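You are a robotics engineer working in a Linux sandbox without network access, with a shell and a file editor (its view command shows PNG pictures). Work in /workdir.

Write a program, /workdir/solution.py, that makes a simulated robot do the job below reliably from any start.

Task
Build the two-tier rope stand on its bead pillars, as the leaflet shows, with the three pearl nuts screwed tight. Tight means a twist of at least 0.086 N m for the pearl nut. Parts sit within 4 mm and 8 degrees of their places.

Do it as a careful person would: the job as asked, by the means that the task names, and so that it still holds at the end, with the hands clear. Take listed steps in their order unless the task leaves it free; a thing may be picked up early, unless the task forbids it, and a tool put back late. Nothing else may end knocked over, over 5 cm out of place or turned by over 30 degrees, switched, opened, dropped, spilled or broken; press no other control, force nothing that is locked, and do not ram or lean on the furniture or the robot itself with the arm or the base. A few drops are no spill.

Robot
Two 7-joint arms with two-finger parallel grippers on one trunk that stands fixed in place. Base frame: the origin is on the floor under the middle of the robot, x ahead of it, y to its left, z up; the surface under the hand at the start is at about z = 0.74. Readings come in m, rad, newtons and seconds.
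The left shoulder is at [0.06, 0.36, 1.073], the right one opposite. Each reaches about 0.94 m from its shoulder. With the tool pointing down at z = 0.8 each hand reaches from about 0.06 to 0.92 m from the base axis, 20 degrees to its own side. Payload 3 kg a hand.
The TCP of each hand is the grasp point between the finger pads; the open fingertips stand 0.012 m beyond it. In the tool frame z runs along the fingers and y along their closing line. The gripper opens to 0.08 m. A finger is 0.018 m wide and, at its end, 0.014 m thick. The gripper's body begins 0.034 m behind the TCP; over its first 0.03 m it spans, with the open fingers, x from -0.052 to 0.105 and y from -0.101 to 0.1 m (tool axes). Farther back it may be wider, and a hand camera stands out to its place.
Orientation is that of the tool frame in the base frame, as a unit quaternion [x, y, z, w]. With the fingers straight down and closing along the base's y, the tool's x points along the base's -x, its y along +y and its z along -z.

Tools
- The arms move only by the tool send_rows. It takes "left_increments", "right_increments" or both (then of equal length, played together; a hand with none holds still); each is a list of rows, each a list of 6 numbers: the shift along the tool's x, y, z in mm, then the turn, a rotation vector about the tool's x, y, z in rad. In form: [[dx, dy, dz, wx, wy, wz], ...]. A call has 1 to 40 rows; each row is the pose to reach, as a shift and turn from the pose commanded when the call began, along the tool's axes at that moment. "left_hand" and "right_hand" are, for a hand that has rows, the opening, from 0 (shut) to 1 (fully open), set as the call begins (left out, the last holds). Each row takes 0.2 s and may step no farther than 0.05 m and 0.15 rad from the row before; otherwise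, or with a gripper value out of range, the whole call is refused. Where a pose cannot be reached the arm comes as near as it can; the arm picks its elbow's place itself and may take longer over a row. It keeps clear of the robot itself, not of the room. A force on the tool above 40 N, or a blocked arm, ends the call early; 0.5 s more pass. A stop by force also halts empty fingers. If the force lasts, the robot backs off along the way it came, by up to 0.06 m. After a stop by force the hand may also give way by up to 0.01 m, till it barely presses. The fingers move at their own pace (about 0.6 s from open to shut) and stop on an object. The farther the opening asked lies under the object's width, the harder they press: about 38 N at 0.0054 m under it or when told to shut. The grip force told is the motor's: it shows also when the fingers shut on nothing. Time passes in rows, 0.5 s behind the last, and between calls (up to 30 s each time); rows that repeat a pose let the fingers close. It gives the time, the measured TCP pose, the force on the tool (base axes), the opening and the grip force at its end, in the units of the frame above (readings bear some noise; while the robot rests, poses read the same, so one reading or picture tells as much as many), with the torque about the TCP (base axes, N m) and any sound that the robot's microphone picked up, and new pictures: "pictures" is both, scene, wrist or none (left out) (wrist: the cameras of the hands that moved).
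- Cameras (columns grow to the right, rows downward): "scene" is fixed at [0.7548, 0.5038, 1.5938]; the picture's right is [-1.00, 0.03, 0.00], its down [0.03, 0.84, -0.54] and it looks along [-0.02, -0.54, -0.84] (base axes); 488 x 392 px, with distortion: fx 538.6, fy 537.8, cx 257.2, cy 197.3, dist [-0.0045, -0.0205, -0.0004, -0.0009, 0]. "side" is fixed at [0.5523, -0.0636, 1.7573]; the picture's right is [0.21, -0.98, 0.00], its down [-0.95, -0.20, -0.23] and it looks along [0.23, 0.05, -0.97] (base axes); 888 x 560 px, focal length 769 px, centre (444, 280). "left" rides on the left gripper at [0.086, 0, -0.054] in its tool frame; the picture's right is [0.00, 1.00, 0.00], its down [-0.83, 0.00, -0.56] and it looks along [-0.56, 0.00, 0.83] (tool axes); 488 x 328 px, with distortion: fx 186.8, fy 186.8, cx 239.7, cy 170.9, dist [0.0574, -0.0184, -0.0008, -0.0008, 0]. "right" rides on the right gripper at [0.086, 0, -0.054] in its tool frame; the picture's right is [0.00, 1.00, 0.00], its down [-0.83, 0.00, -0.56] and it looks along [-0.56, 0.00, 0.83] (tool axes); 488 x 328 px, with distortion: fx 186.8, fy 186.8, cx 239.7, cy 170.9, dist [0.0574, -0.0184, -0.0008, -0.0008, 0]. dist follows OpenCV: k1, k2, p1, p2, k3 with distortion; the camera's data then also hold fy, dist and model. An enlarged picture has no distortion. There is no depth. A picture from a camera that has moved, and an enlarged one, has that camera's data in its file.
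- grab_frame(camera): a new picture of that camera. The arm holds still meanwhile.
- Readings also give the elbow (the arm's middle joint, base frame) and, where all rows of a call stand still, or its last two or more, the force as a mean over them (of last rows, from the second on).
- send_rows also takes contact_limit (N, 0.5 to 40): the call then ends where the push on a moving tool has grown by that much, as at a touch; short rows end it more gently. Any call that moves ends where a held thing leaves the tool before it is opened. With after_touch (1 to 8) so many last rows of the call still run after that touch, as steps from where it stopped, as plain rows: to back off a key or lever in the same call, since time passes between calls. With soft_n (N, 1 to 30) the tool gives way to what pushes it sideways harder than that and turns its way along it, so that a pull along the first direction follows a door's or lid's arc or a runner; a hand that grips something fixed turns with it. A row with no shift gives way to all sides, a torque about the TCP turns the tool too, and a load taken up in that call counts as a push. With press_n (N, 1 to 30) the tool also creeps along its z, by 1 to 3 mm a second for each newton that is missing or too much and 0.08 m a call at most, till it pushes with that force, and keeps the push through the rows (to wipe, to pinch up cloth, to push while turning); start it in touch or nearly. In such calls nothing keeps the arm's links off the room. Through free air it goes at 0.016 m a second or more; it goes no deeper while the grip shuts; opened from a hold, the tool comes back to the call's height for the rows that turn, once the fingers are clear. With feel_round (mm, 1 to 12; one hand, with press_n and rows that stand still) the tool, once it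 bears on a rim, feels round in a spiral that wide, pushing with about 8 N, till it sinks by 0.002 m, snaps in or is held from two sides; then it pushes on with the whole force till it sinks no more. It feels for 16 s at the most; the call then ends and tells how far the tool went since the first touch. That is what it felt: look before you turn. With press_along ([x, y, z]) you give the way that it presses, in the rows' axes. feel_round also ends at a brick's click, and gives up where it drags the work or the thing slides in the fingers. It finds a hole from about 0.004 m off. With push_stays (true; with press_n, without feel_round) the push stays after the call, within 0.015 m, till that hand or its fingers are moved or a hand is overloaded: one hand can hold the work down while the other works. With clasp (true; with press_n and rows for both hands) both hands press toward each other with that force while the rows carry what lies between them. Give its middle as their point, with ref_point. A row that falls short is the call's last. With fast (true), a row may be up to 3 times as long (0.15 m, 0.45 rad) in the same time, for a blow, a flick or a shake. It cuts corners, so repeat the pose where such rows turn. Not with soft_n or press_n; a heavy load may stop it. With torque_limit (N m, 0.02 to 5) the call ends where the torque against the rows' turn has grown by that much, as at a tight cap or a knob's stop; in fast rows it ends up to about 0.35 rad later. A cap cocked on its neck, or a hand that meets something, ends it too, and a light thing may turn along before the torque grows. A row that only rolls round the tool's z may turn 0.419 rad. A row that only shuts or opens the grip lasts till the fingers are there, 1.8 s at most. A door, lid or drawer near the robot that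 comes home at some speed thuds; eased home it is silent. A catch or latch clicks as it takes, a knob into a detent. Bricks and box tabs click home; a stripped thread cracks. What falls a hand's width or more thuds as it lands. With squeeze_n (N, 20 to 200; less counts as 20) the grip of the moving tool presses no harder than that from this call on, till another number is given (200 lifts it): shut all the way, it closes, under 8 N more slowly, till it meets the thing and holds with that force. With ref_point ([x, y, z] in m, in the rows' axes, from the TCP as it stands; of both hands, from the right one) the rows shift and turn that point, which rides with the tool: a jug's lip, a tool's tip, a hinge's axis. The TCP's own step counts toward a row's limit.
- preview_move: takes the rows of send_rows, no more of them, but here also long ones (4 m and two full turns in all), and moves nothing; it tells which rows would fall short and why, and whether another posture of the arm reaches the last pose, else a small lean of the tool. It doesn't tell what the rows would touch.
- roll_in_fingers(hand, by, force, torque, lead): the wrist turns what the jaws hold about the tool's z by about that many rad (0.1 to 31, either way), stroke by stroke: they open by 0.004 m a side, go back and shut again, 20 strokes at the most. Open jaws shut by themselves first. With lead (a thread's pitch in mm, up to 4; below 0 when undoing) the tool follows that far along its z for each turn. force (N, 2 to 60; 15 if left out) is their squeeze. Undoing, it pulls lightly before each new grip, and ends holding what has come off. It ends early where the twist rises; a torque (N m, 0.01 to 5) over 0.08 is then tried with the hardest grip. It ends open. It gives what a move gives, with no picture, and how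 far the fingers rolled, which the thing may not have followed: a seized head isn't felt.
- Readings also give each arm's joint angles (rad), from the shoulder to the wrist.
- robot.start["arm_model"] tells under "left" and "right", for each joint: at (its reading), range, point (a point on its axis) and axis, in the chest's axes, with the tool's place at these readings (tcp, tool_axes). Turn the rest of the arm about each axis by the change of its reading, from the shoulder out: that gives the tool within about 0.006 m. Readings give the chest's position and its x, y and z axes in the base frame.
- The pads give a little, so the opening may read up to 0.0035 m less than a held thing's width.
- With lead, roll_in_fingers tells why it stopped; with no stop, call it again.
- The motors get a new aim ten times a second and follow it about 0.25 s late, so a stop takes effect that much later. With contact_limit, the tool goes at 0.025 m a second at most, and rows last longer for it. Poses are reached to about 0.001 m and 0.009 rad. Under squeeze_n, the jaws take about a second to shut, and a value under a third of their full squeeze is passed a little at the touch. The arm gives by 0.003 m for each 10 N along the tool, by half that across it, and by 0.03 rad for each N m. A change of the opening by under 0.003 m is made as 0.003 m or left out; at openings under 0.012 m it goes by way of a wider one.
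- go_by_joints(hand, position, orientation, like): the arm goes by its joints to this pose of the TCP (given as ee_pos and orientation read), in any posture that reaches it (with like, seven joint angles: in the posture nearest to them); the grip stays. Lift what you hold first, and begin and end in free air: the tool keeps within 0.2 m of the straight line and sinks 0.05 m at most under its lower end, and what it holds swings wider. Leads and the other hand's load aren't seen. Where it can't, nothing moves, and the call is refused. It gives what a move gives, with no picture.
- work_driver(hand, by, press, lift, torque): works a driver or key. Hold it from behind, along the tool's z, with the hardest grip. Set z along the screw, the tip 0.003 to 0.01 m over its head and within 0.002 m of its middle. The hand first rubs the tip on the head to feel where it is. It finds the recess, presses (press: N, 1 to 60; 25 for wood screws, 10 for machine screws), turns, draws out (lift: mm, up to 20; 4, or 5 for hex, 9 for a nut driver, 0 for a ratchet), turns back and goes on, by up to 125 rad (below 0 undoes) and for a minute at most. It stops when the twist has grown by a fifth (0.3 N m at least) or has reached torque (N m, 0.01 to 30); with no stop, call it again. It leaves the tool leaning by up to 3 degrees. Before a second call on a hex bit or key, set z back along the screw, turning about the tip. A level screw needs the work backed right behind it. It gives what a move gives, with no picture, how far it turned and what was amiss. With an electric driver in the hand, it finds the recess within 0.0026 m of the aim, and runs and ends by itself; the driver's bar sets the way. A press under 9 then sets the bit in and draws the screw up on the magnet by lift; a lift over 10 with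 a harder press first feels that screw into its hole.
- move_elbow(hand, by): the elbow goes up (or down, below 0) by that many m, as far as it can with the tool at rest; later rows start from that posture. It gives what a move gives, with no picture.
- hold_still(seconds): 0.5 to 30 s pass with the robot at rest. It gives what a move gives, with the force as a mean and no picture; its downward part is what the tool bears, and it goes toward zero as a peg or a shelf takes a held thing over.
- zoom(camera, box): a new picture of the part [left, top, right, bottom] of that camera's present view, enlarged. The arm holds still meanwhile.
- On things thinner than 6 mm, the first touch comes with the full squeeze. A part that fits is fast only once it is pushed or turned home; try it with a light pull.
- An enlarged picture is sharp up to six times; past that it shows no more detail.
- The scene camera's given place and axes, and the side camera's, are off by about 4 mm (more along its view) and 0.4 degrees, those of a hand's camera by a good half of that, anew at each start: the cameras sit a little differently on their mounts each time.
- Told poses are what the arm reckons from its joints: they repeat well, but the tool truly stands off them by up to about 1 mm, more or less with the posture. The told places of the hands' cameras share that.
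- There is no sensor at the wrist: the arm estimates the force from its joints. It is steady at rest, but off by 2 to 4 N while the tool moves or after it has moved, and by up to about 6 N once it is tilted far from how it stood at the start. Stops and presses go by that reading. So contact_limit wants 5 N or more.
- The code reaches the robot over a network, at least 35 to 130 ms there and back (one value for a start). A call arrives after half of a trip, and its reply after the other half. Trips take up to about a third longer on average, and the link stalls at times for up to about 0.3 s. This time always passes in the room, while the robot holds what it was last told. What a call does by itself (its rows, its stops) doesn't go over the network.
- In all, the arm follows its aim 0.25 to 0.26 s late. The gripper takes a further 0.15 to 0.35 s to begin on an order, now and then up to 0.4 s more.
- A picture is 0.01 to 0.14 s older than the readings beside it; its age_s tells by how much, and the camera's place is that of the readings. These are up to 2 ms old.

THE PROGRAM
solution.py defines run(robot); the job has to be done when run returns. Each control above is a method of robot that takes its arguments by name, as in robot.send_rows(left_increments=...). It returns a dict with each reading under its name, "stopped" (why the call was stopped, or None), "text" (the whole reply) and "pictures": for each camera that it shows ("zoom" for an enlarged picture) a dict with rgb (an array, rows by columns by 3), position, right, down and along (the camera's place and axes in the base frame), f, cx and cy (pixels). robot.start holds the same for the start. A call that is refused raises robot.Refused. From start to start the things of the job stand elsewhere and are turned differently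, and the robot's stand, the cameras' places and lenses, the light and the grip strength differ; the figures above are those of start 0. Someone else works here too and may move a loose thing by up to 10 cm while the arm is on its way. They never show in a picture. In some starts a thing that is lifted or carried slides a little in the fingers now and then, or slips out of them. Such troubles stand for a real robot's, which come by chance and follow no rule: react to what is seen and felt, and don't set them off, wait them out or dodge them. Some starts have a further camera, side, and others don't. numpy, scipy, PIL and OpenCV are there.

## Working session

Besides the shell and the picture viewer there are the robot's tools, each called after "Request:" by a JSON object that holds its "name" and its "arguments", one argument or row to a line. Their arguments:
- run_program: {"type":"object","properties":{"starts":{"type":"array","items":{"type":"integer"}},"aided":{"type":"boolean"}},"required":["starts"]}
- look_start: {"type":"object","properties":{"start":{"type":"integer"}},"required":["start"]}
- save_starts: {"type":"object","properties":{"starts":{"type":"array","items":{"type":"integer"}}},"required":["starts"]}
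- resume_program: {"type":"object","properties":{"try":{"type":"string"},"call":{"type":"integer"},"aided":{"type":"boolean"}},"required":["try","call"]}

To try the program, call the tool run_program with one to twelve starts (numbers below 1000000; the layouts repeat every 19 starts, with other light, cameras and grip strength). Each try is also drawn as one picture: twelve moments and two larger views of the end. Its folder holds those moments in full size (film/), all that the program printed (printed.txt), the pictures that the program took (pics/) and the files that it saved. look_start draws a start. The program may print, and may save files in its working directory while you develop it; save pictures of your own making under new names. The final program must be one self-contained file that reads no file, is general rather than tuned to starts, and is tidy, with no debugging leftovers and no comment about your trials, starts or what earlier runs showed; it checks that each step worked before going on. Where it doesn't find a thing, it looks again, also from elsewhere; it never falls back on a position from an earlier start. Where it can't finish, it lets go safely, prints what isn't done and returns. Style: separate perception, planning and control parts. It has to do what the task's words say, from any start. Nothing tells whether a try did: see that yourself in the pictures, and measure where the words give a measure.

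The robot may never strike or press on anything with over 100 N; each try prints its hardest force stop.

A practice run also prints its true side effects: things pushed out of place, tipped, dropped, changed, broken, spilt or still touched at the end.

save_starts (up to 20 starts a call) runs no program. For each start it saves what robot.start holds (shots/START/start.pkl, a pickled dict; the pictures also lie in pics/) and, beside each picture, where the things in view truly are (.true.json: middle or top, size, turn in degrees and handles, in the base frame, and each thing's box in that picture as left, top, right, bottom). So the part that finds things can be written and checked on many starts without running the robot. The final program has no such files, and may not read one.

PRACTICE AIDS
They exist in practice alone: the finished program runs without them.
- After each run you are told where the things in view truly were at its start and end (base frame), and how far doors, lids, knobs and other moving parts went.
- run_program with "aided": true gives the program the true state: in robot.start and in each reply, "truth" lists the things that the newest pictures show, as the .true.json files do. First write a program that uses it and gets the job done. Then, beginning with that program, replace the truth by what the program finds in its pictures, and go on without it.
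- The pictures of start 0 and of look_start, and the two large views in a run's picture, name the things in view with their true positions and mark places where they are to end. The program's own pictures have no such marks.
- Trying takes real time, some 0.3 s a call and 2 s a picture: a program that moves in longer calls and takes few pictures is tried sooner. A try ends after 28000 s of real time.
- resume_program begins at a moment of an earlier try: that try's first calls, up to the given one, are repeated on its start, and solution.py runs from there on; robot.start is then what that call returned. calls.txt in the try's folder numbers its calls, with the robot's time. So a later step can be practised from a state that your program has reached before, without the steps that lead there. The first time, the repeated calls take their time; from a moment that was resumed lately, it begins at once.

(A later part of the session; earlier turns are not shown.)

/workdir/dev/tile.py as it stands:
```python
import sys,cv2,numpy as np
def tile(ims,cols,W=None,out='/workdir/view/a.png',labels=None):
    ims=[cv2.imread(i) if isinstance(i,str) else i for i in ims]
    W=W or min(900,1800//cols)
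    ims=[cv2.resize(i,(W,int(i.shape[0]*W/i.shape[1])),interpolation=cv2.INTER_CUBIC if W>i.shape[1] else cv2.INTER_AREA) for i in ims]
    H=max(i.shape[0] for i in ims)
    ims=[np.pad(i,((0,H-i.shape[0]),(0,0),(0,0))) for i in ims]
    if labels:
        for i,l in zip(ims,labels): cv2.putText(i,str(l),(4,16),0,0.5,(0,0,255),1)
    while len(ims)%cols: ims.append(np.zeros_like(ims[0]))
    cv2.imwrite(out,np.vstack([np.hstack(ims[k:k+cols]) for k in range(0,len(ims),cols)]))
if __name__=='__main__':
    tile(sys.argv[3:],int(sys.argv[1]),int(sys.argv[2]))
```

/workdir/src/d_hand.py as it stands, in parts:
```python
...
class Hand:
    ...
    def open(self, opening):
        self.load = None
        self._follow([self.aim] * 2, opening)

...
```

Request:
{"name": "run_program", "arguments": {
  "starts": [4,7,10,11,12,13,14,15,16,17,18,20],
  "aided": true
}}

```text
start 4: the program ran to its end; ended at 363 s after 357 calls; force stops 0; side effects: none; picture: runs/017_start4/film.png
truly, at the start (base frame, m): large rope tray middle [0.8, -0.05, 0.801], turned -90.0 degrees; small rope tray middle [0.82, -0.265, 0.76], turned -90.0 degrees; pillar bead middle [0.865, 0.11, 0.762], turned -90.0 degrees; pillar bead middle [0.795, 0.18, 0.762], turned -90.0 degrees; pillar bead middle [0.725, 0.25, 0.762], turned -90.0 degrees; pillar pearl middle [0.795, 0.11, 0.762], turned -90.0 degrees; pillar pearl middle [0.725, 0.18, 0.762], turned -90.0 degrees; pillar pearl middle [0.865, 0.25, 0.762], turned -90.0 degrees; pillar bead middle [0.725, 0.11, 0.762], turned -90.0 degrees; pillar bead middle [0.865, 0.18, 0.762], turned -90.0 degrees; pillar bead middle [0.795, 0.25, 0.762], turned -90.0 degrees; pearl nut middle [0.685, -0.2, 0.767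], turned -90.0 degrees; pearl nut middle [0.685, -0.275, 0.767], turned -90.0 degrees; pearl nut middle [0.685, -0.35, 0.767], turned -90.0 degrees; brown work board middle [0.755, -0.05, 0.744], turned -90.0 degrees
truly, at the end (base frame, m): large rope tray middle [0.696, -0.028, 0.801], turned -90.0 degrees; small rope tray middle [0.695, -0.027, 0.848], turned -90.0 degrees; pillar bead middle [0.673, -0.066, 0.824], turned -88.0 degrees; pillar bead middle [0.674, -0.065, 0.772], turned -91.0 degrees; pillar bead middle [0.739, -0.027, 0.772], turned -89.0 degrees; pillar pearl middle [0.674, 0.01, 0.798], turned -97.0 degrees; pillar pearl middle [0.74, -0.028, 0.798], turned -101.0 degrees; pillar pearl middle [0.674, -0.066, 0.798], turned -89.0 degrees; pillar bead middle [0.74, -0.028, 0.824], turned -89.0 degrees; pillar bead middle [0.673, 0.011, 0.824], turned -97.0 degrees; pillar bead middle [0.674, 0.01, 0.772], turned -91.0 degrees; pearl nut middle [0.685, -0.2, 0.767], turned -90.0 degrees; pearl nut middle [0.685, -0.276, 0.767], turned -90.0 degrees; pearl nut middle [0.685, -0.35, 0.767], turned -91.0 degrees; brown work board middle [0.755, -0.05, 0.744], turned -90.0 degrees

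start 7: the program ran to its end; ended at 333 s after 355 calls; force stops 0; side effects: none; picture: runs/017_start7/film.png
truly, at the start (base frame, m): large rope tray middle [0.8, -0.05, 0.801], turned -90.0 degrees; small rope tray middle [0.82, -0.265, 0.76], turned -90.0 degrees; pillar bead middle [0.865, 0.11, 0.762], turned -90.0 degrees; pillar bead middle [0.795, 0.18, 0.762], turned -90.0 degrees; pillar bead middle [0.725, 0.25, 0.762], turned -90.0 degrees; pillar pearl middle [0.795, 0.11, 0.762], turned -90.0 degrees; pillar pearl middle [0.725, 0.18, 0.762], turned -90.0 degrees; pillar pearl middle [0.865, 0.25, 0.762], turned -90.0 degrees; pillar bead middle [0.725, 0.11, 0.762], turned -90.0 degrees; pillar bead middle [0.865, 0.18, 0.762], turned -90.0 degrees; pillar bead middle [0.795, 0.25, 0.762], turned -90.0 degrees; pearl nut middle [0.685, -0.2, 0.767], turned -90.0 degrees; pearl nut middle [0.685, -0.275, 0.767], turned -90.0 degrees; pearl nut middle [0.685, -0.35, 0.767], turned -90.0 degrees; brown work board middle [0.755, -0.05, 0.744], turned -90.0 degrees
truly, at the end (base frame, m): large rope tray middle [0.696, -0.027, 0.801], turned -91.0 degrees; small rope tray middle [0.696, -0.028, 0.848], turned -91.0 degrees; pillar bead middle [0.673, -0.064, 0.824], turned -88.0 degrees; pillar bead middle [0.674, -0.064, 0.772], turned -90.0 degrees; pillar bead middle [0.74, -0.027, 0.772], turned -89.0 degrees; pillar pearl middle [0.676, 0.012, 0.798], turned -98.0 degrees; pillar pearl middle [0.74, -0.028, 0.798], turned -97.0 degrees; pillar pearl middle [0.674, -0.065, 0.798], turned -96.0 degrees; pillar bead middle [0.74, -0.028, 0.824], turned -89.0 degrees; pillar bead middle [0.675, 0.011, 0.824],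 turned -98.0 degrees; pillar bead middle [0.674, 0.011, 0.772], turned -92.0 degrees; pearl nut middle [0.685, -0.201, 0.767], turned -90.0 degrees; pearl nut middle [0.685, -0.276, 0.767], turned -91.0 degrees; pearl nut middle [0.686, -0.351, 0.767], turned -90.0 degrees; brown work board middle [0.755, -0.05, 0.744], turned -90.0 degrees

start 10: the program ran to its end; ended at 346 s after 353 calls; force stops 0; side effects: none; picture: runs/017_start10/film.png
truly, at the start (base frame, m): large rope tray middle [0.798, -0.056, 0.801], turned -90.0 degrees; small rope tray middle [0.817, -0.271, 0.76], turned -90.0 degrees; pillar bead middle [0.863, 0.104, 0.762], turned -90.0 degrees; pillar bead middle [0.793, 0.174, 0.762], turned -90.0 degrees; pillar bead middle [0.723, 0.244, 0.762], turned -90.0 degrees; pillar pearl middle [0.793, 0.104, 0.762], turned -90.0 degrees; pillar pearl middle [0.723, 0.174, 0.762], turned -90.0 degrees; pillar pearl middle [0.863, 0.244, 0.762], turned -90.0 degrees; pillar bead middle [0.723, 0.104, 0.762], turned -90.0 degrees; pillar bead middle [0.863, 0.174, 0.762], turned -90.0 degrees; pillar bead middle [0.793, 0.244, 0.762], turned -90.0 degrees; pearl nut middle [0.682, -0.206, 0.767], turned -90.0 degrees; pearl nut middle [0.682, -0.281, 0.767], turned -90.0 degrees; pearl nut middle [0.682, -0.356, 0.767], turned -90.0 degrees; brown work board middle [0.753, -0.056, 0.744], turned -90.0 degrees
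truly, at the end (base frame, m): large rope tray middle [0.693, -0.032, 0.801], turned -91.0 degrees; small rope tray middle [0.692, -0.032, 0.848], turned -91.0 degrees; pillar bead middle [0.671, -0.069, 0.824], turned -88.0 degrees; pillar bead middle [0.67, -0.069, 0.772], turned -91.0 degrees; pillar bead middle [0.736, -0.032, 0.772], turned -89.0 degrees; pillar pearl middle [0.671, 0.007, 0.798], turned -92.0 degrees; pillar pearl middle [0.738, -0.032, 0.798], turned -95.0 degrees; pillar pearl middle [0.671, -0.07, 0.798], turned -87.0 degrees; pillar bead middle [0.737, -0.032, 0.824], turned -88.0 degrees; pillar bead middle [0.671, 0.007, 0.824], turned -97.0 degrees; pillar bead middle [0.671, 0.007, 0.772], turned -91.0 degrees; pearl nut middle [0.683, -0.205, 0.767], turned -90.0 degrees; pearl nut middle [0.683, -0.281, 0.767], turned -90.0 degrees; pearl nut middle [0.683, -0.356, 0.767], turned -90.0 degrees; brown work board middle [0.753, -0.056, 0.744], turned -90.0 degrees

start 11: the program ran to its end; ended at 370 s after 352 calls; force stops 0; side effects: none; picture: runs/017_start11/film.png
truly, at the start (base frame, m): large rope tray middle [0.8, -0.05, 0.801], turned -90.0 degrees; small rope tray middle [0.82, -0.265, 0.76], turned -90.0 degrees; pillar bead middle [0.865, 0.11, 0.762], turned -90.0 degrees; pillar bead middle [0.795, 0.18, 0.762], turned -90.0 degrees; pillar bead middle [0.725, 0.25, 0.762], turned -90.0 degrees; pillar pearl middle [0.795, 0.11, 0.762], turned -90.0 degrees; pillar pearl middle [0.725, 0.18, 0.762], turned -90.0 degrees; pillar pearl middle [0.865, 0.25, 0.762], turned -90.0 degrees; pillar bead middle [0.725, 0.11, 0.762], turned -90.0 degrees; pillar bead middle [0.865, 0.18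, 0.762], turned -90.0 degrees; pillar bead middle [0.795, 0.25, 0.762], turned -90.0 degrees; pearl nut middle [0.685, -0.2, 0.767], turned -90.0 degrees; pearl nut middle [0.685, -0.275, 0.767], turned -90.0 degrees; pearl nut middle [0.685, -0.35, 0.767], turned -90.0 degrees; brown work board middle [0.755, -0.05, 0.744], turned -90.0 degrees
truly, at the end (base frame, m): large rope tray middle [0.696, -0.027, 0.801], turned -90.0 degrees; small rope tray middle [0.696, -0.026, 0.848], turned -90.0 degrees; pillar bead middle [0.674, -0.064, 0.824], turned -90.0 degrees; pillar bead middle [0.675, -0.064, 0.772], turned -91.0 degrees; pillar bead middle [0.74, -0.027, 0.772], turned -82.0 degrees; pillar pearl middle [0.674, 0.011, 0.798], turned -76.0 degrees; pillar pearl middle [0.741, -0.027, 0.798], turned -102.0 degrees; pillar pearl middle [0.674, -0.065, 0.798], turned -87.0 degrees; pillar bead middle [0.74, -0.027, 0.824], turned -92.0 degrees; pillar bead middle [0.673, 0.012, 0.824], turned -96.0 degrees; pillar bead middle [0.675, 0.012, 0.772], turned -91.0 degrees; pearl nut middle [0.685, -0.201, 0.767], turned -90.0 degrees; pearl nut middle [0.685, -0.275, 0.767], turned -90.0 degrees; pearl nut middle [0.686, -0.35, 0.767], turned -90.0 degrees; brown work board middle [0.755, -0.05, 0.744], turned -90.0 degrees

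start 12: the program ran to its end; ended at 362 s after 353 calls; force stops 0; side effects: none; picture: runs/017_start12/film.png
truly, at the start (base frame, m): large rope tray middle [0.785, -0.05, 0.801], turned -90.0 degrees; small rope tray middle [0.805, -0.265, 0.76], turned -90.0 degrees; pillar bead middle [0.85, 0.11, 0.762], turned -90.0 degrees; pillar bead middle [0.78, 0.18, 0.762], turned -90.0 degrees; pillar bead middle [0.71, 0.25, 0.762], turned -90.0 degrees; pillar pearl middle [0.78, 0.11, 0.762], turned -90.0 degrees; pillar pearl middle [0.71, 0.18, 0.762], turned -90.0 degrees; pillar pearl middle [0.85, 0.25, 0.762], turned -90.0 degrees; pillar bead middle [0.71, 0.11, 0.762], turned -90.0 degrees; pillar bead middle [0.85, 0.18, 0.762], turned -90.0 degrees; pillar bead middle [0.78, 0.25, 0.762], turned -90.0 degrees; pearl nut middle [0.67, -0.2, 0.767], turned -90.0 degrees; pearl nut middle [0.67, -0.275, 0.767], turned -90.0 degrees; pearl nut middle [0.67, -0.35, 0.767], turned -90.0 degrees; brown work board middle [0.74, -0.05, 0.744], turned -90.0 degrees
truly, at the end (base frame, m): large rope tray middle [0.697, -0.026, 0.801], turned -90.0 degrees; small rope tray middle [0.697, -0.025, 0.848], turned -90.0 degrees; pillar bead middle [0.675, -0.064, 0.824], turned -87.0 degrees; pillar bead middle [0.675, -0.064, 0.772], turned -91.0 degrees; pillar bead middle [0.742, -0.025, 0.772], turned -89.0 degrees; pillar pearl middle [0.675, 0.012, 0.798], turned -91.0 degrees; pillar pearl middle [0.742, -0.026, 0.798], turned -95.0 degrees; pillar pearl middle [0.674, -0.064, 0.798], turned -87.0 degrees; pillar bead middle [0.741, -0.025, 0.824], turned -89.0 degrees; pillar bead middle [0.675, 0.012, 0.824], turned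 -86.0 degrees; pillar bead middle [0.675, 0.012, 0.772], turned -90.0 degrees; pearl nut middle [0.67, -0.2, 0.767], turned -90.0 degrees; pearl nut middle [0.671, -0.276, 0.767], turned -90.0 degrees; pearl nut middle [0.671, -0.35, 0.767], turned -90.0 degrees; brown work board middle [0.74, -0.05, 0.744], turned -90.0 degrees

start 13: the program ran to its end; ended at 350 s after 353 calls; force stops 0; side effects: none; picture: runs/017_start13/film.png
truly, at the start (base frame, m): large rope tray middle [0.8, -0.05, 0.801], turned -90.0 degrees; small rope tray middle [0.82, -0.265, 0.76], turned -90.0 degrees; pillar bead middle [0.865, 0.11, 0.762], turned -90.0 degrees; pillar bead middle [0.795, 0.18, 0.762], turned -90.0 degrees; pillar bead middle [0.725, 0.25, 0.762], turned -90.0 degrees; pillar pearl middle [0.795, 0.11, 0.762], turned -90.0 degrees; pillar pearl middle [0.725, 0.18, 0.762], turned -90.0 degrees; pillar pearl middle [0.865, 0.25, 0.762], turned -90.0 degrees; pillar bead middle [0.725, 0.11, 0.762], turned -90.0 degrees; pillar bead middle [0.865, 0.18, 0.762], turned -90.0 degrees; pillar bead middle [0.795, 0.25, 0.762], turned -90.0 degrees; pearl nut middle [0.685, -0.2, 0.767], turned -90.0 degrees; pearl nut middle [0.685, -0.275, 0.767], turned -90.0 degrees; pearl nut middle [0.685, -0.35, 0.767], turned -90.0 degrees; brown work board middle [0.755, -0.05, 0.744], turned -90.0 degrees
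truly, at the end (base frame, m): large rope tray middle [0.696, -0.024, 0.801], turned -90.0 degrees; small rope tray middle [0.696, -0.024, 0.848], turned -90.0 degrees; pillar bead middle [0.674, -0.061, 0.824], turned -92.0 degrees; pillar bead middle [0.673, -0.062, 0.772], turned -94.0 degrees; pillar bead middle [0.741, -0.024, 0.772], turned -87.0 degrees; pillar pearl middle [0.674, 0.014, 0.798], turned -100.0 degrees; pillar pearl middle [0.739, -0.025, 0.798], turned -94.0 degrees; pillar pearl middle [0.675, -0.062, 0.798], turned -88.0 degrees; pillar bead middle [0.74, -0.024, 0.824], turned -88.0 degrees; pillar bead middle [0.674, 0.015, 0.824], turned -96.0 degrees; pillar bead middle [0.675, 0.015, 0.772], turned -88.0 degrees; pearl nut middle [0.685, -0.2, 0.767], turned -90.0 degrees; pearl nut middle [0.685, -0.275, 0.767], turned -90.0 degrees; pearl nut middle [0.685, -0.35, 0.767], turned -90.0 degrees; brown work board middle [0.755, -0.05, 0.744], turned -90.0 degrees

start 14: the program ran to its end; ended at 385 s after 380 calls; force stops 0; side effects: none; picture: runs/017_start14/film.png
truly, at the start (base frame, m): large rope tray middle [0.788, -0.051, 0.801], turned -90.0 degrees; small rope tray middle [0.807, -0.266, 0.76], turned -90.0 degrees; pillar bead middle [0.854, 0.109, 0.762], turned -90.0 degrees; pillar bead middle [0.785, 0.179, 0.762], turned -90.0 degrees; pillar bead middle [0.715, 0.249, 0.762], turned -90.0 degrees; pillar pearl middle [0.784, 0.109, 0.762], turned -90.0 degrees; pillar pearl middle [0.715, 0.179, 0.762], turned -90.0 degrees; pillar pearl middle [0.855, 0.249, 0.762], turned -90.0 degrees; pillar bead middle [0.714, 0.109, 0.762], turned -90.0 degrees; pillar bead middle [0.855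, 0.179, 0.762], turned -90.0 degrees; pillar bead middle [0.785, 0.249, 0.762], turned -90.0 degrees; pearl nut middle [0.672, -0.2, 0.767], turned -90.0 degrees; pearl nut middle [0.672, -0.275, 0.767], turned -90.0 degrees; pearl nut middle [0.671, -0.35, 0.767], turned -90.0 degrees; brown work board middle [0.743, -0.051, 0.744], turned -90.0 degrees
truly, at the end (base frame, m): large rope tray middle [0.695, -0.028, 0.801], turned -92.0 degrees; small rope tray middle [0.695, -0.028, 0.848], turned -93.0 degrees; pillar bead middle [0.672, -0.066, 0.824], turned -87.0 degrees; pillar bead middle [0.673, -0.066, 0.772], turned -86.0 degrees; pillar bead middle [0.738, -0.029, 0.772], turned -91.0 degrees; pillar pearl middle [0.674, 0.011, 0.798], turned -91.0 degrees; pillar pearl middle [0.738, -0.029, 0.798], turned -95.0 degrees; pillar pearl middle [0.671, -0.066, 0.798], turned -84.0 degrees; pillar bead middle [0.738, -0.029, 0.824], turned -90.0 degrees; pillar bead middle [0.674, 0.011, 0.824], turned -83.0 degrees; pillar bead middle [0.675, 0.011, 0.772], turned -82.0 degrees; pearl nut middle [0.672, -0.2, 0.767], turned -90.0 degrees; pearl nut middle [0.672, -0.277, 0.767], turned -91.0 degrees; pearl nut middle [0.672, -0.349, 0.767], turned -90.0 degrees; brown work board middle [0.743, -0.051, 0.744], turned -90.0 degrees

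start 15: the program ran to its end; ended at 354 s after 351 calls; force stops 0; side effects: none; picture: runs/017_start15/film.png
truly, at the start (base frame, m): large rope tray middle [0.8, -0.05, 0.801], turned -90.0 degrees; small rope tray middle [0.82, -0.265, 0.76], turned -90.0 degrees; pillar bead middle [0.865, 0.11, 0.762], turned -90.0 degrees; pillar bead middle [0.795, 0.18, 0.762], turned -90.0 degrees; pillar bead middle [0.725, 0.25, 0.762], turned -90.0 degrees; pillar pearl middle [0.795, 0.11, 0.762], turned -90.0 degrees; pillar pearl middle [0.725, 0.18, 0.762], turned -90.0 degrees; pillar pearl middle [0.865, 0.25, 0.762], turned -90.0 degrees; pillar bead middle [0.725, 0.11, 0.762], turned -90.0 degrees; pillar bead middle [0.865, 0.18, 0.762], turned -90.0 degrees; pillar bead middle [0.795, 0.25, 0.762], turned -90.0 degrees; pearl nut middle [0.685, -0.2, 0.767], turned -90.0 degrees; pearl nut middle [0.685, -0.275, 0.767], turned -90.0 degrees; pearl nut middle [0.685, -0.35, 0.767], turned -90.0 degrees; brown work board middle [0.755, -0.05, 0.744], turned -90.0 degrees
truly, at the end (base frame, m): large rope tray middle [0.696, -0.025, 0.801], turned -89.0 degrees; small rope tray middle [0.696, -0.024, 0.848], turned -89.0 degrees; pillar bead middle [0.675, -0.064, 0.824], turned -87.0 degrees; pillar bead middle [0.674, -0.064, 0.772], turned -91.0 degrees; pillar bead middle [0.74, -0.025, 0.772], turned -90.0 degrees; pillar pearl middle [0.674, 0.013, 0.798], turned -91.0 degrees; pillar pearl middle [0.739, -0.024, 0.798], turned -94.0 degrees; pillar pearl middle [0.674, -0.064, 0.798], turned -86.0 degrees; pillar bead middle [0.74, -0.025, 0.824], turned -89.0 degrees; pillar bead middle [0.674, 0.013, 0.824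], turned -97.0 degrees; pillar bead middle [0.674, 0.013, 0.772], turned -90.0 degrees; pearl nut middle [0.685, -0.2, 0.767], turned -90.0 degrees; pearl nut middle [0.685, -0.275, 0.767], turned -91.0 degrees; pearl nut middle [0.686, -0.351, 0.767], turned -90.0 degrees; brown work board middle [0.755, -0.05, 0.744], turned -90.0 degrees

start 16: the program ran to its end; ended at 366 s after 387 calls; force stops 0; side effects: none; picture: runs/017_start16/film.png
truly, at the start (base frame, m): large rope tray middle [0.8, -0.063, 0.801], turned -91.0 degrees; small rope tray middle [0.818, -0.278, 0.76], turned -91.0 degrees; pillar bead middle [0.867, 0.096, 0.762], turned -91.0 degrees; pillar bead middle [0.798, 0.167, 0.762], turned -91.0 degrees; pillar bead middle [0.728, 0.238, 0.762], turned -91.0 degrees; pillar pearl middle [0.797, 0.097, 0.762], turned -91.0 degrees; pillar pearl middle [0.728, 0.168, 0.762], turned -91.0 degrees; pillar pearl middle [0.868, 0.236, 0.762], turned -91.0 degrees; pillar bead middle [0.727, 0.098, 0.762], turned -91.0 degrees; pillar bead middle [0.868, 0.166, 0.762], turned -91.0 degrees; pillar bead middle [0.798, 0.237, 0.762], turned -91.0 degrees; pearl nut middle [0.684, -0.212, 0.767], turned -91.0 degrees; pearl nut middle [0.683, -0.287, 0.767], turned -91.0 degrees; pearl nut middle [0.682, -0.362, 0.767], turned -91.0 degrees; brown work board middle [0.755, -0.062, 0.744], turned -91.0 degrees
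truly, at the end (base frame, m): large rope tray middle [0.691, -0.035, 0.801], turned -90.0 degrees; small rope tray middle [0.691, -0.035, 0.848], turned -89.0 degrees; pillar bead middle [0.669, -0.073, 0.824], turned -87.0 degrees; pillar bead middle [0.669, -0.074, 0.772], turned -91.0 degrees; pillar bead middle [0.735, -0.036, 0.772], turned -83.0 degrees; pillar pearl middle [0.669, 0.003, 0.798], turned -92.0 degrees; pillar pearl middle [0.735, -0.034, 0.798], turned -93.0 degrees; pillar pearl middle [0.668, -0.073, 0.798], turned -87.0 degrees; pillar bead middle [0.735, -0.035, 0.824], turned -89.0 degrees; pillar bead middle [0.669, 0.004, 0.824], turned -88.0 degrees; pillar bead middle [0.669, 0.003, 0.772], turned -91.0 degrees; pearl nut middle [0.684, -0.212, 0.767], turned -91.0 degrees; pearl nut middle [0.682, -0.286, 0.767], turned -91.0 degrees; pearl nut middle [0.712, -0.184, 0.767], turned -99.0 degrees; brown work board middle [0.755, -0.062, 0.744], turned -91.0 degrees

start 17: the program ran to its end; ended at 340 s after 348 calls; force stops 0; side effects: none; picture: runs/017_start17/film.png
truly, at the start (base frame, m): large rope tray middle [0.789, -0.055, 0.801], turned -90.0 degrees; small rope tray middle [0.808, -0.27, 0.76], turned -90.0 degrees; pillar bead middle [0.855, 0.105, 0.762], turned -90.0 degrees; pillar bead middle [0.785, 0.175, 0.762], turned -90.0 degrees; pillar bead middle [0.716, 0.246, 0.762], turned -90.0 degrees; pillar pearl middle [0.785, 0.105, 0.762], turned -90.0 degrees; pillar pearl middle [0.715, 0.176, 0.762], turned -90.0 degrees; pillar pearl middle [0.856, 0.245, 0.762], turned -90.0 degrees; pillar bead middle [0.715, 0.106, 0.762], turned -90.0 degrees; pillar bead middle [0.855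, 0.175, 0.762], turned -90.0 degrees; pillar bead middle [0.786, 0.245, 0.762], turned -90.0 degrees; pearl nut middle [0.673, -0.204, 0.767], turned -90.0 degrees; pearl nut middle [0.673, -0.279, 0.767], turned -90.0 degrees; pearl nut middle [0.672, -0.354, 0.767], turned -90.0 degrees; brown work board middle [0.744, -0.055, 0.744], turned -90.0 degrees
truly, at the end (base frame, m): large rope tray middle [0.691, -0.03, 0.801], turned -90.0 degrees; small rope tray middle [0.691, -0.03, 0.848], turned -90.0 degrees; pillar bead middle [0.669, -0.068, 0.824], turned -88.0 degrees; pillar bead middle [0.669, -0.068, 0.772], turned -91.0 degrees; pillar bead middle [0.734, -0.03, 0.772], turned -89.0 degrees; pillar pearl middle [0.67, 0.008, 0.798], turned -95.0 degrees; pillar pearl middle [0.735, -0.029, 0.798], turned -95.0 degrees; pillar pearl middle [0.669, -0.068, 0.798], turned -92.0 degrees; pillar bead middle [0.735, -0.03, 0.824], turned -89.0 degrees; pillar bead middle [0.67, 0.008, 0.824], turned -87.0 degrees; pillar bead middle [0.67, 0.008, 0.772], turned -91.0 degrees; pearl nut middle [0.672, -0.203, 0.767], turned -91.0 degrees; pearl nut middle [0.673, -0.277, 0.767], turned -91.0 degrees; pearl nut middle [0.753, -0.377, 0.767], turned -63.0 degrees; brown work board middle [0.744, -0.055, 0.744], turned -90.0 degrees

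start 18: the program ran to its end; ended at 367 s after 378 calls; force stops 0; side effects: none; picture: runs/017_start18/film.png
truly, at the start (base frame, m): large rope tray middle [0.795, -0.054, 0.801], turned -90.0 degrees; small rope tray middle [0.813, -0.269, 0.76], turned -90.0 degrees; pillar bead middle [0.861, 0.105, 0.762], turned -90.0 degrees; pillar bead middle [0.791, 0.176, 0.762], turned -90.0 degrees; pillar bead middle [0.722, 0.246, 0.762], turned -90.0 degrees; pillar pearl middle [0.791, 0.106, 0.762], turned -90.0 degrees; pillar pearl middle [0.721, 0.176, 0.762], turned -90.0 degrees; pillar pearl middle [0.862, 0.245, 0.762], turned -90.0 degrees; pillar bead middle [0.721, 0.106, 0.762], turned -90.0 degrees; pillar bead middle [0.861, 0.175, 0.762], turned -90.0 degrees; pillar bead middle [0.792, 0.246, 0.762], turned -90.0 degrees; pearl nut middle [0.679, -0.204, 0.767], turned -90.0 degrees; pearl nut middle [0.678, -0.279, 0.767], turned -90.0 degrees; pearl nut middle [0.678, -0.354, 0.767], turned -90.0 degrees; brown work board middle [0.75, -0.054, 0.744], turned -90.0 degrees
truly, at the end (base frame, m): large rope tray middle [0.694, -0.03, 0.801], turned -90.0 degrees; small rope tray middle [0.693, -0.031, 0.848], turned -91.0 degrees; pillar bead middle [0.672, -0.068, 0.824], turned -88.0 degrees; pillar bead middle [0.673, -0.068, 0.772], turned -91.0 degrees; pillar bead middle [0.738, -0.03, 0.772], turned -90.0 degrees; pillar pearl middle [0.672, 0.008, 0.798], turned -82.0 degrees; pillar pearl middle [0.738, -0.03, 0.798], turned -91.0 degrees; pillar pearl middle [0.673, -0.068, 0.798], turned -87.0 degrees; pillar bead middle [0.738, -0.03, 0.824], turned -90.0 degrees; pillar bead middle [0.672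, 0.008, 0.824], turned -98.0 degrees; pillar bead middle [0.672, 0.008, 0.772], turned -91.0 degrees; pearl nut middle [0.658, -0.18, 0.762], turned -138.0 degrees; pearl nut middle [0.679, -0.279, 0.767], turned -91.0 degrees; pearl nut middle [0.678, -0.354, 0.767], turned -91.0 degrees; brown work board middle [0.75, -0.054, 0.744], turned -90.0 degrees

start 20: the program ran to its end; ended at 339 s after 355 calls; force stops 0; side effects: none; picture: runs/017_start20/film.png
truly, at the start (base frame, m): large rope tray middle [0.8, -0.05, 0.801], turned -90.0 degrees; small rope tray middle [0.82, -0.265, 0.76], turned -90.0 degrees; pillar bead middle [0.865, 0.11, 0.762], turned -90.0 degrees; pillar bead middle [0.795, 0.18, 0.762], turned -90.0 degrees; pillar bead middle [0.725, 0.25, 0.762], turned -90.0 degrees; pillar pearl middle [0.795, 0.11, 0.762], turned -90.0 degrees; pillar pearl middle [0.725, 0.18, 0.762], turned -90.0 degrees; pillar pearl middle [0.865, 0.25, 0.762], turned -90.0 degrees; pillar bead middle [0.725, 0.11, 0.762], turned -90.0 degrees; pillar bead middle [0.865, 0.18, 0.762], turned -90.0 degrees; pillar bead middle [0.795, 0.25, 0.762], turned -90.0 degrees; pearl nut middle [0.685, -0.2, 0.767], turned -90.0 degrees; pearl nut middle [0.685, -0.275, 0.767], turned -90.0 degrees; pearl nut middle [0.685, -0.35, 0.767], turned -90.0 degrees; brown work board middle [0.755, -0.05, 0.744], turned -90.0 degrees
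truly, at the end (base frame, m): large rope tray middle [0.696, -0.025, 0.801], turned -89.0 degrees; small rope tray middle [0.696, -0.026, 0.848], turned -89.0 degrees; pillar bead middle [0.675, -0.063, 0.824], turned -89.0 degrees; pillar bead middle [0.674, -0.064, 0.772], turned -87.0 degrees; pillar bead middle [0.739, -0.024, 0.772], turned -87.0 degrees; pillar pearl middle [0.672, 0.013, 0.798], turned -96.0 degrees; pillar pearl middle [0.74, -0.024, 0.798], turned -98.0 degrees; pillar pearl middle [0.674, -0.063, 0.798], turned -92.0 degrees; pillar bead middle [0.739, -0.024, 0.824], turned -86.0 degrees; pillar bead middle [0.673, 0.013, 0.824], turned -97.0 degrees; pillar bead middle [0.672, 0.013, 0.772], turned -87.0 degrees; pearl nut middle [0.685, -0.201, 0.767], turned -90.0 degrees; pearl nut middle [0.685, -0.276, 0.767], turned -91.0 degrees; pearl nut middle [0.684, -0.35, 0.767], turned -90.0 degrees; brown work board middle [0.755, -0.05, 0.744], turned -90.0 degrees
```

```bash
cd /workdir; for d in runs/017_*; do echo "== $d"; grep -h 'EVENT\|left the tool\|sank' $d/log.txt | grep -v 'EVENT lid small\|top sank -0.01[3-6]' | sed 's/ f \[.*} stopped/ stopped/; s/the commanded.*//' | cut -c1-170 ; done; du -sh runs; df -h /workdir | tail -1
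```

```text
== runs/017_start10
[594] EVENT end new place pearl nut [0.683, -0.205, 0.767] 0
[594] EVENT end new place pearl nut [0.683, -0.281, 0.767] 0
[594] EVENT end new place pearl nut [0.683, -0.356, 0.767] 0
== runs/017_start11
[243] EVENT touch at -0.0014999999999999458
[348] EVENT touch at -0.010499999999999954
[653] EVENT end new place pearl nut [0.685, -0.201, 0.767] 0
[653] EVENT end new place pearl nut [0.685, -0.275, 0.767] 0
[653] EVENT end new place pearl nut [0.686, -0.35, 0.767] 0
== runs/017_start12
[286] EVENT touch at -0.010639231012048889
[317] EVENT touch at -0.009700000000000042
[628] EVENT end new place pearl nut [0.67, -0.2, 0.767] 0
[628] EVENT end new place pearl nut [0.671, -0.276, 0.767] 0
[628] EVENT end new place pearl nut [0.671, -0.35, 0.767] 0
== runs/017_start13
[199] EVENT touch at -0.0019000000000000128
[233] EVENT touch at -0.0011999999999999789
[264] EVENT touch at -0.0014999999999999458
[294] EVENT slid {'name': 'pillar pearl', 'centre': [0.675, -0.061, 0.883], 'size': [0.03, 0.03, 0.026], 'yaw': -88.0, 'tilt': 0, 'foot_top_z': [0.87, 0.896]}
[333] EVENT touch at -0.010000000000000009
[404] EVENT touch at -0.0023252311481466448
[652] EVENT end new place pearl nut [0.685, -0.2, 0.767] 0
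[652] EVENT end new place pearl nut [0.685, -0.275, 0.767] 0
[652] EVENT end new place pearl nut [0.685, -0.35, 0.767] 0
== runs/017_start14
[157] EVENT touch at -0.0020999999999999908
[356] EVENT touch at -0.009739231012048877
[428]   256 269.9 r [0.7314, -0.2665, 0.8924] w 0.0 30.0 stopped in row 5 (right hand): the held thing left the tool; 
[428] EVENT setback lid the right hand did not get there (stopped in row 5 (right hand): the held thing left the tool; 
[663] EVENT end new place pearl nut [0.672, -0.2, 0.767] 0
[663] EVENT end new place pearl nut [0.672, -0.277, 0.767] 0
[663] EVENT end new place pearl nut [0.672, -0.349, 0.767] 0
== runs/017_start15
[160] EVENT touch at -0.0027000000000000357
[220] EVENT touch at -0.010399999999999965
[620] EVENT end new place pearl nut [0.685, -0.2, 0.767] 0
[620] EVENT end new place pearl nut [0.685, -0.275, 0.767] 0
[620] EVENT end new place pearl nut [0.686, -0.351, 0.767] 0
== runs/017_start16
[473]   298 285.7 r [0.706, -0.215, 0.9223] w 0.0161 0.1 f [-1.2, 0.5, -1.3] q [0.3, 0.5, -0.1, 1.8, 0.0, 0.9, 0.2] {} heard: thud|stopped in row 9 (right hand): the held
[473] EVENT setback nut the right hand did not get there (stopped in row 9 (right hand): the held thing left the tool; 
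[479] EVENT setback new place pearl nut [0.712, -0.185, 0.767] 0
[620] EVENT end new place pearl nut [0.684, -0.212, 0.767] 0
[620] EVENT end new place pearl nut [0.682, -0.286, 0.767] 0
[620] EVENT end new place pearl nut [0.712, -0.184, 0.767] 0
== runs/017_start17
[588] EVENT end new place pearl nut [0.672, -0.203, 0.767] 0
[588] EVENT end new place pearl nut [0.673, -0.277, 0.767] 0
[588] EVENT end new place pearl nut [0.753, -0.377, 0.767] 0
== runs/017_start18
[566]   342 334.6 r [0.6791, -0.2041, 0.8409] w 0.0122 0.0 f [-0.8, -0.3, 0.0] q [0.2, 0.6, 0.1, 1.9, -0.1, 0.7, -0.4] {} heard: thud|stopped in row 12 (right hand): the 
[566] EVENT setback nut the right hand did not get there (stopped in row 12 (right hand): the held thing left the tool; 
[573] EVENT setback new place pearl nut [0.658, -0.18, 0.762] 87
[573] EVENT setback new place pearl nut [0.679, -0.279, 0.767] 0
[573] EVENT setback new place pearl nut [0.678, -0.354, 0.767] 0
[621] EVENT end new place pearl nut [0.658, -0.18, 0.762] 87
[621] EVENT end new place pearl nut [0.678, -0.354, 0.767] 0
== runs/017_start20
[196] EVENT touch at -0.0020999999999999908
[230] EVENT touch at -0.0037000000000000366
[260] EVENT touch at -0.0010000000000000009
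[325] EVENT touch at -0.0020999999999999908
[601] EVENT end new place pearl nut [0.685, -0.201, 0.767] 0
[601] EVENT end new place pearl nut [0.685, -0.276, 0.767] 0
[601] EVENT end new place pearl nut [0.684, -0.35, 0.767] 0
== runs/017_start4
[230] EVENT touch at -0.0018000000000000238
[456] top sank -0.0020999999999999908
[657] EVENT end new place pearl nut [0.685, -0.2, 0.767] 0
[657] EVENT end new place pearl nut [0.685, -0.276, 0.767] 0
[657] EVENT end new place pearl nut [0.685, -0.35, 0.767] 0
== runs/017_start7
[156] EVENT touch at -0.0017000000000000348
[290] EVENT touch at -0.00923923101204882
[586] EVENT end new place pearl nut [0.685, -0.201, 0.767] 0
[586] EVENT end new place pearl nut [0.685, -0.276, 0.767] 0
[586] EVENT end new place pearl nut [0.686, -0.351, 0.767] 0
1.9G	runs
/dev/vda        252G  3.3G   78G   5% /
```

```bash
cd /workdir && cat > dev/data.py <<'E'
import pickle,glob,cv2,numpy as np,sys,re
sys.path.insert(0,'/workdir/dev')
from tile import tile
np.set_printoptions(precision=4,suppress=True,linewidth=200)
RUNS={int(re.search(r'start(\d+)',d).group(1)):d for d in sorted(glob.glob('/workdir/runs/01[567]_start*'))}
STARTS=sorted(RUNS)
def recs(s,tag=None,zoom=None,cam=None):
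    d=RUNS[s] if isinstance(s,int) else s
    with open(d+'/rec.pkl','rb') as f:
        while True:
            try: r=pickle.load(f)
            except EOFError: return
            if tag and not re.match(tag,r['tag']): continue
            if zoom is not None and r['zoom']!=zoom: continue
            if cam and r['cam'] not in cam: continue
            yield r
def pic(r):
    p=dict(r['pic']);p['rgb']=cv2.imdecode(p.pop('png'),1);return p
def bgr(r): return cv2.imdecode(r['pic']['png'],1)[...,::-1].copy()
E
python3 - <<'E'
import sys;sys.path.insert(0,'dev')
from data import *
print(STARTS)
ims=[];lab=[]
for s in STARTS:
    r=next(recs(s,'survey',False,['left']));ims.append(bgr(r));lab.append(s)
tile(ims,4,450,labels=lab)
print({k:v for k,v in r['pic'].items() if k!='png'});print(r['truth'][0])
E
```

```text
[0, 1, 2, 3, 4, 5, 6, 7, 9, 10, 11, 12, 13, 14, 15, 16, 17, 18, 20]
{'position': array([0.6336, 0.1515, 1.0065]), 'right': array([ 0.001 ,  1.    , -0.0006]), 'down': array([ 0.8262, -0.0005,  0.5633]), 'along': array([ 0.5633, -0.0011, -0.8262]), 'f': 186.8, 'cx': 239.7, 'cy': 170.9, 'fy': 186.8, 'dist': array([ 0.0574, -0.0184, -0.0008, -0.0008,  0.    ]), 'model': 'radial', 'age_s': 0.037}
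{'name': 'large rope tray', 'centre': [0.8, -0.05, 0.801], 'size': [0.184, 0.184, 0.104], 'yaw': -90.0, 'tilt': 0, 'foot_top_z': [0.749, 0.852]}
```

View /workdir/view/a.png

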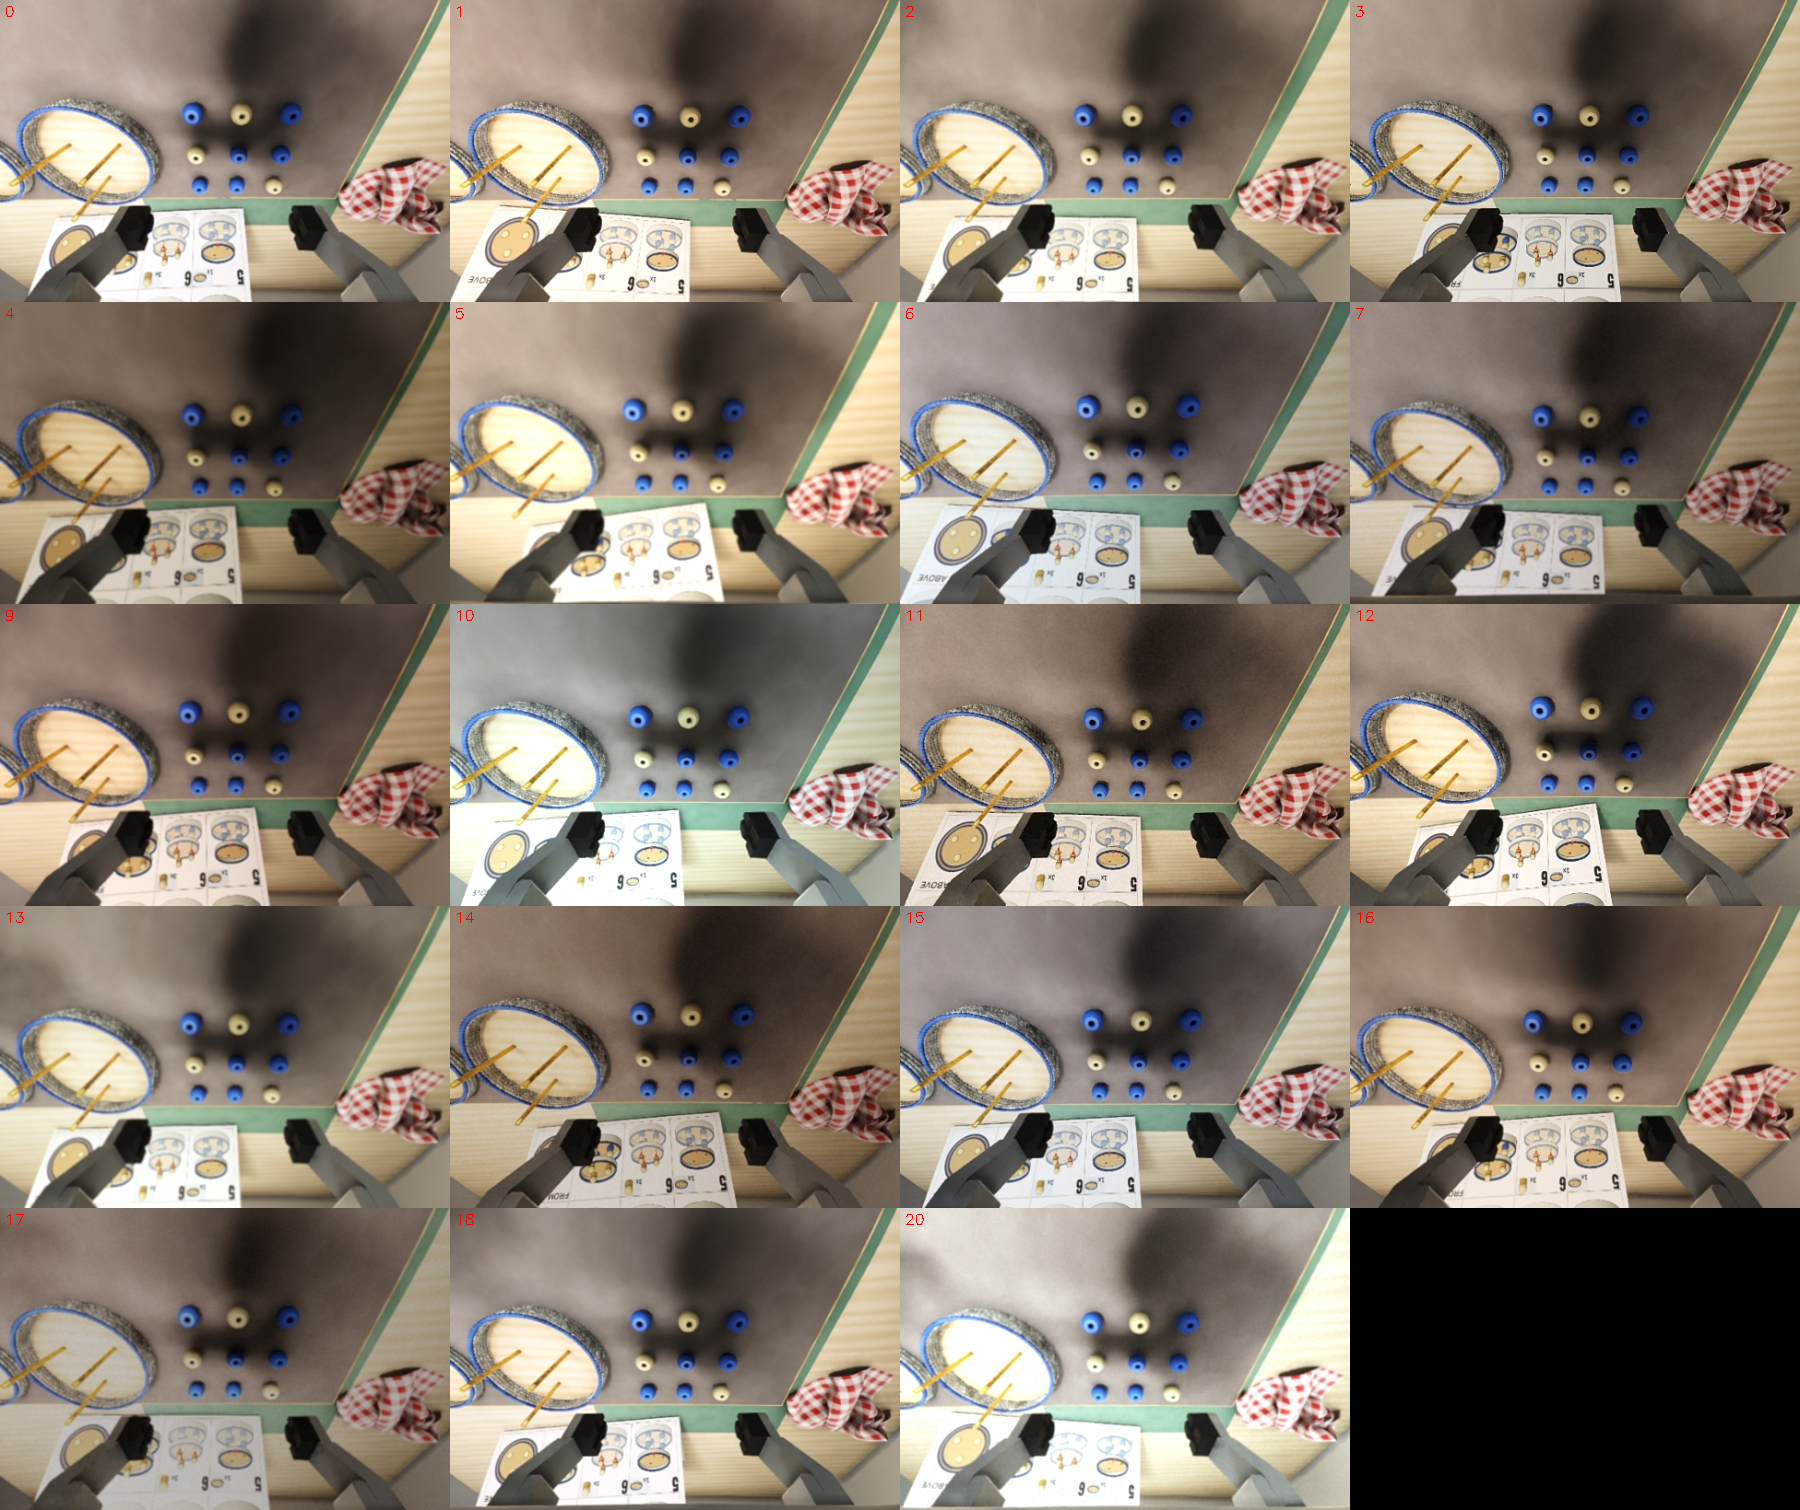

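```bash
cd /workdir && python3 - <<'E'
import sys;sys.path.insert(0,'dev')
from data import *
ims=[];lab=[]
for s in (9,20,11,4,17):
    R=list(recs(s))
    for tag,i in (('hover_pearl',1),('gripped_pearl',1),('held_pearl_0',1),('held_blue_1',4),('hover_nut',1),('held_nut_1',1)):
        rr=[r for r in R if r['tag']==tag]
        if len(rr)>i: ims.append(bgr(rr[i]))
        else: ims.append(np.zeros((328,488,3),np.uint8))
        lab.append(f'{s} {tag}')
tile(ims,6,320,labels=lab)
E
```

```text
(no output)
```

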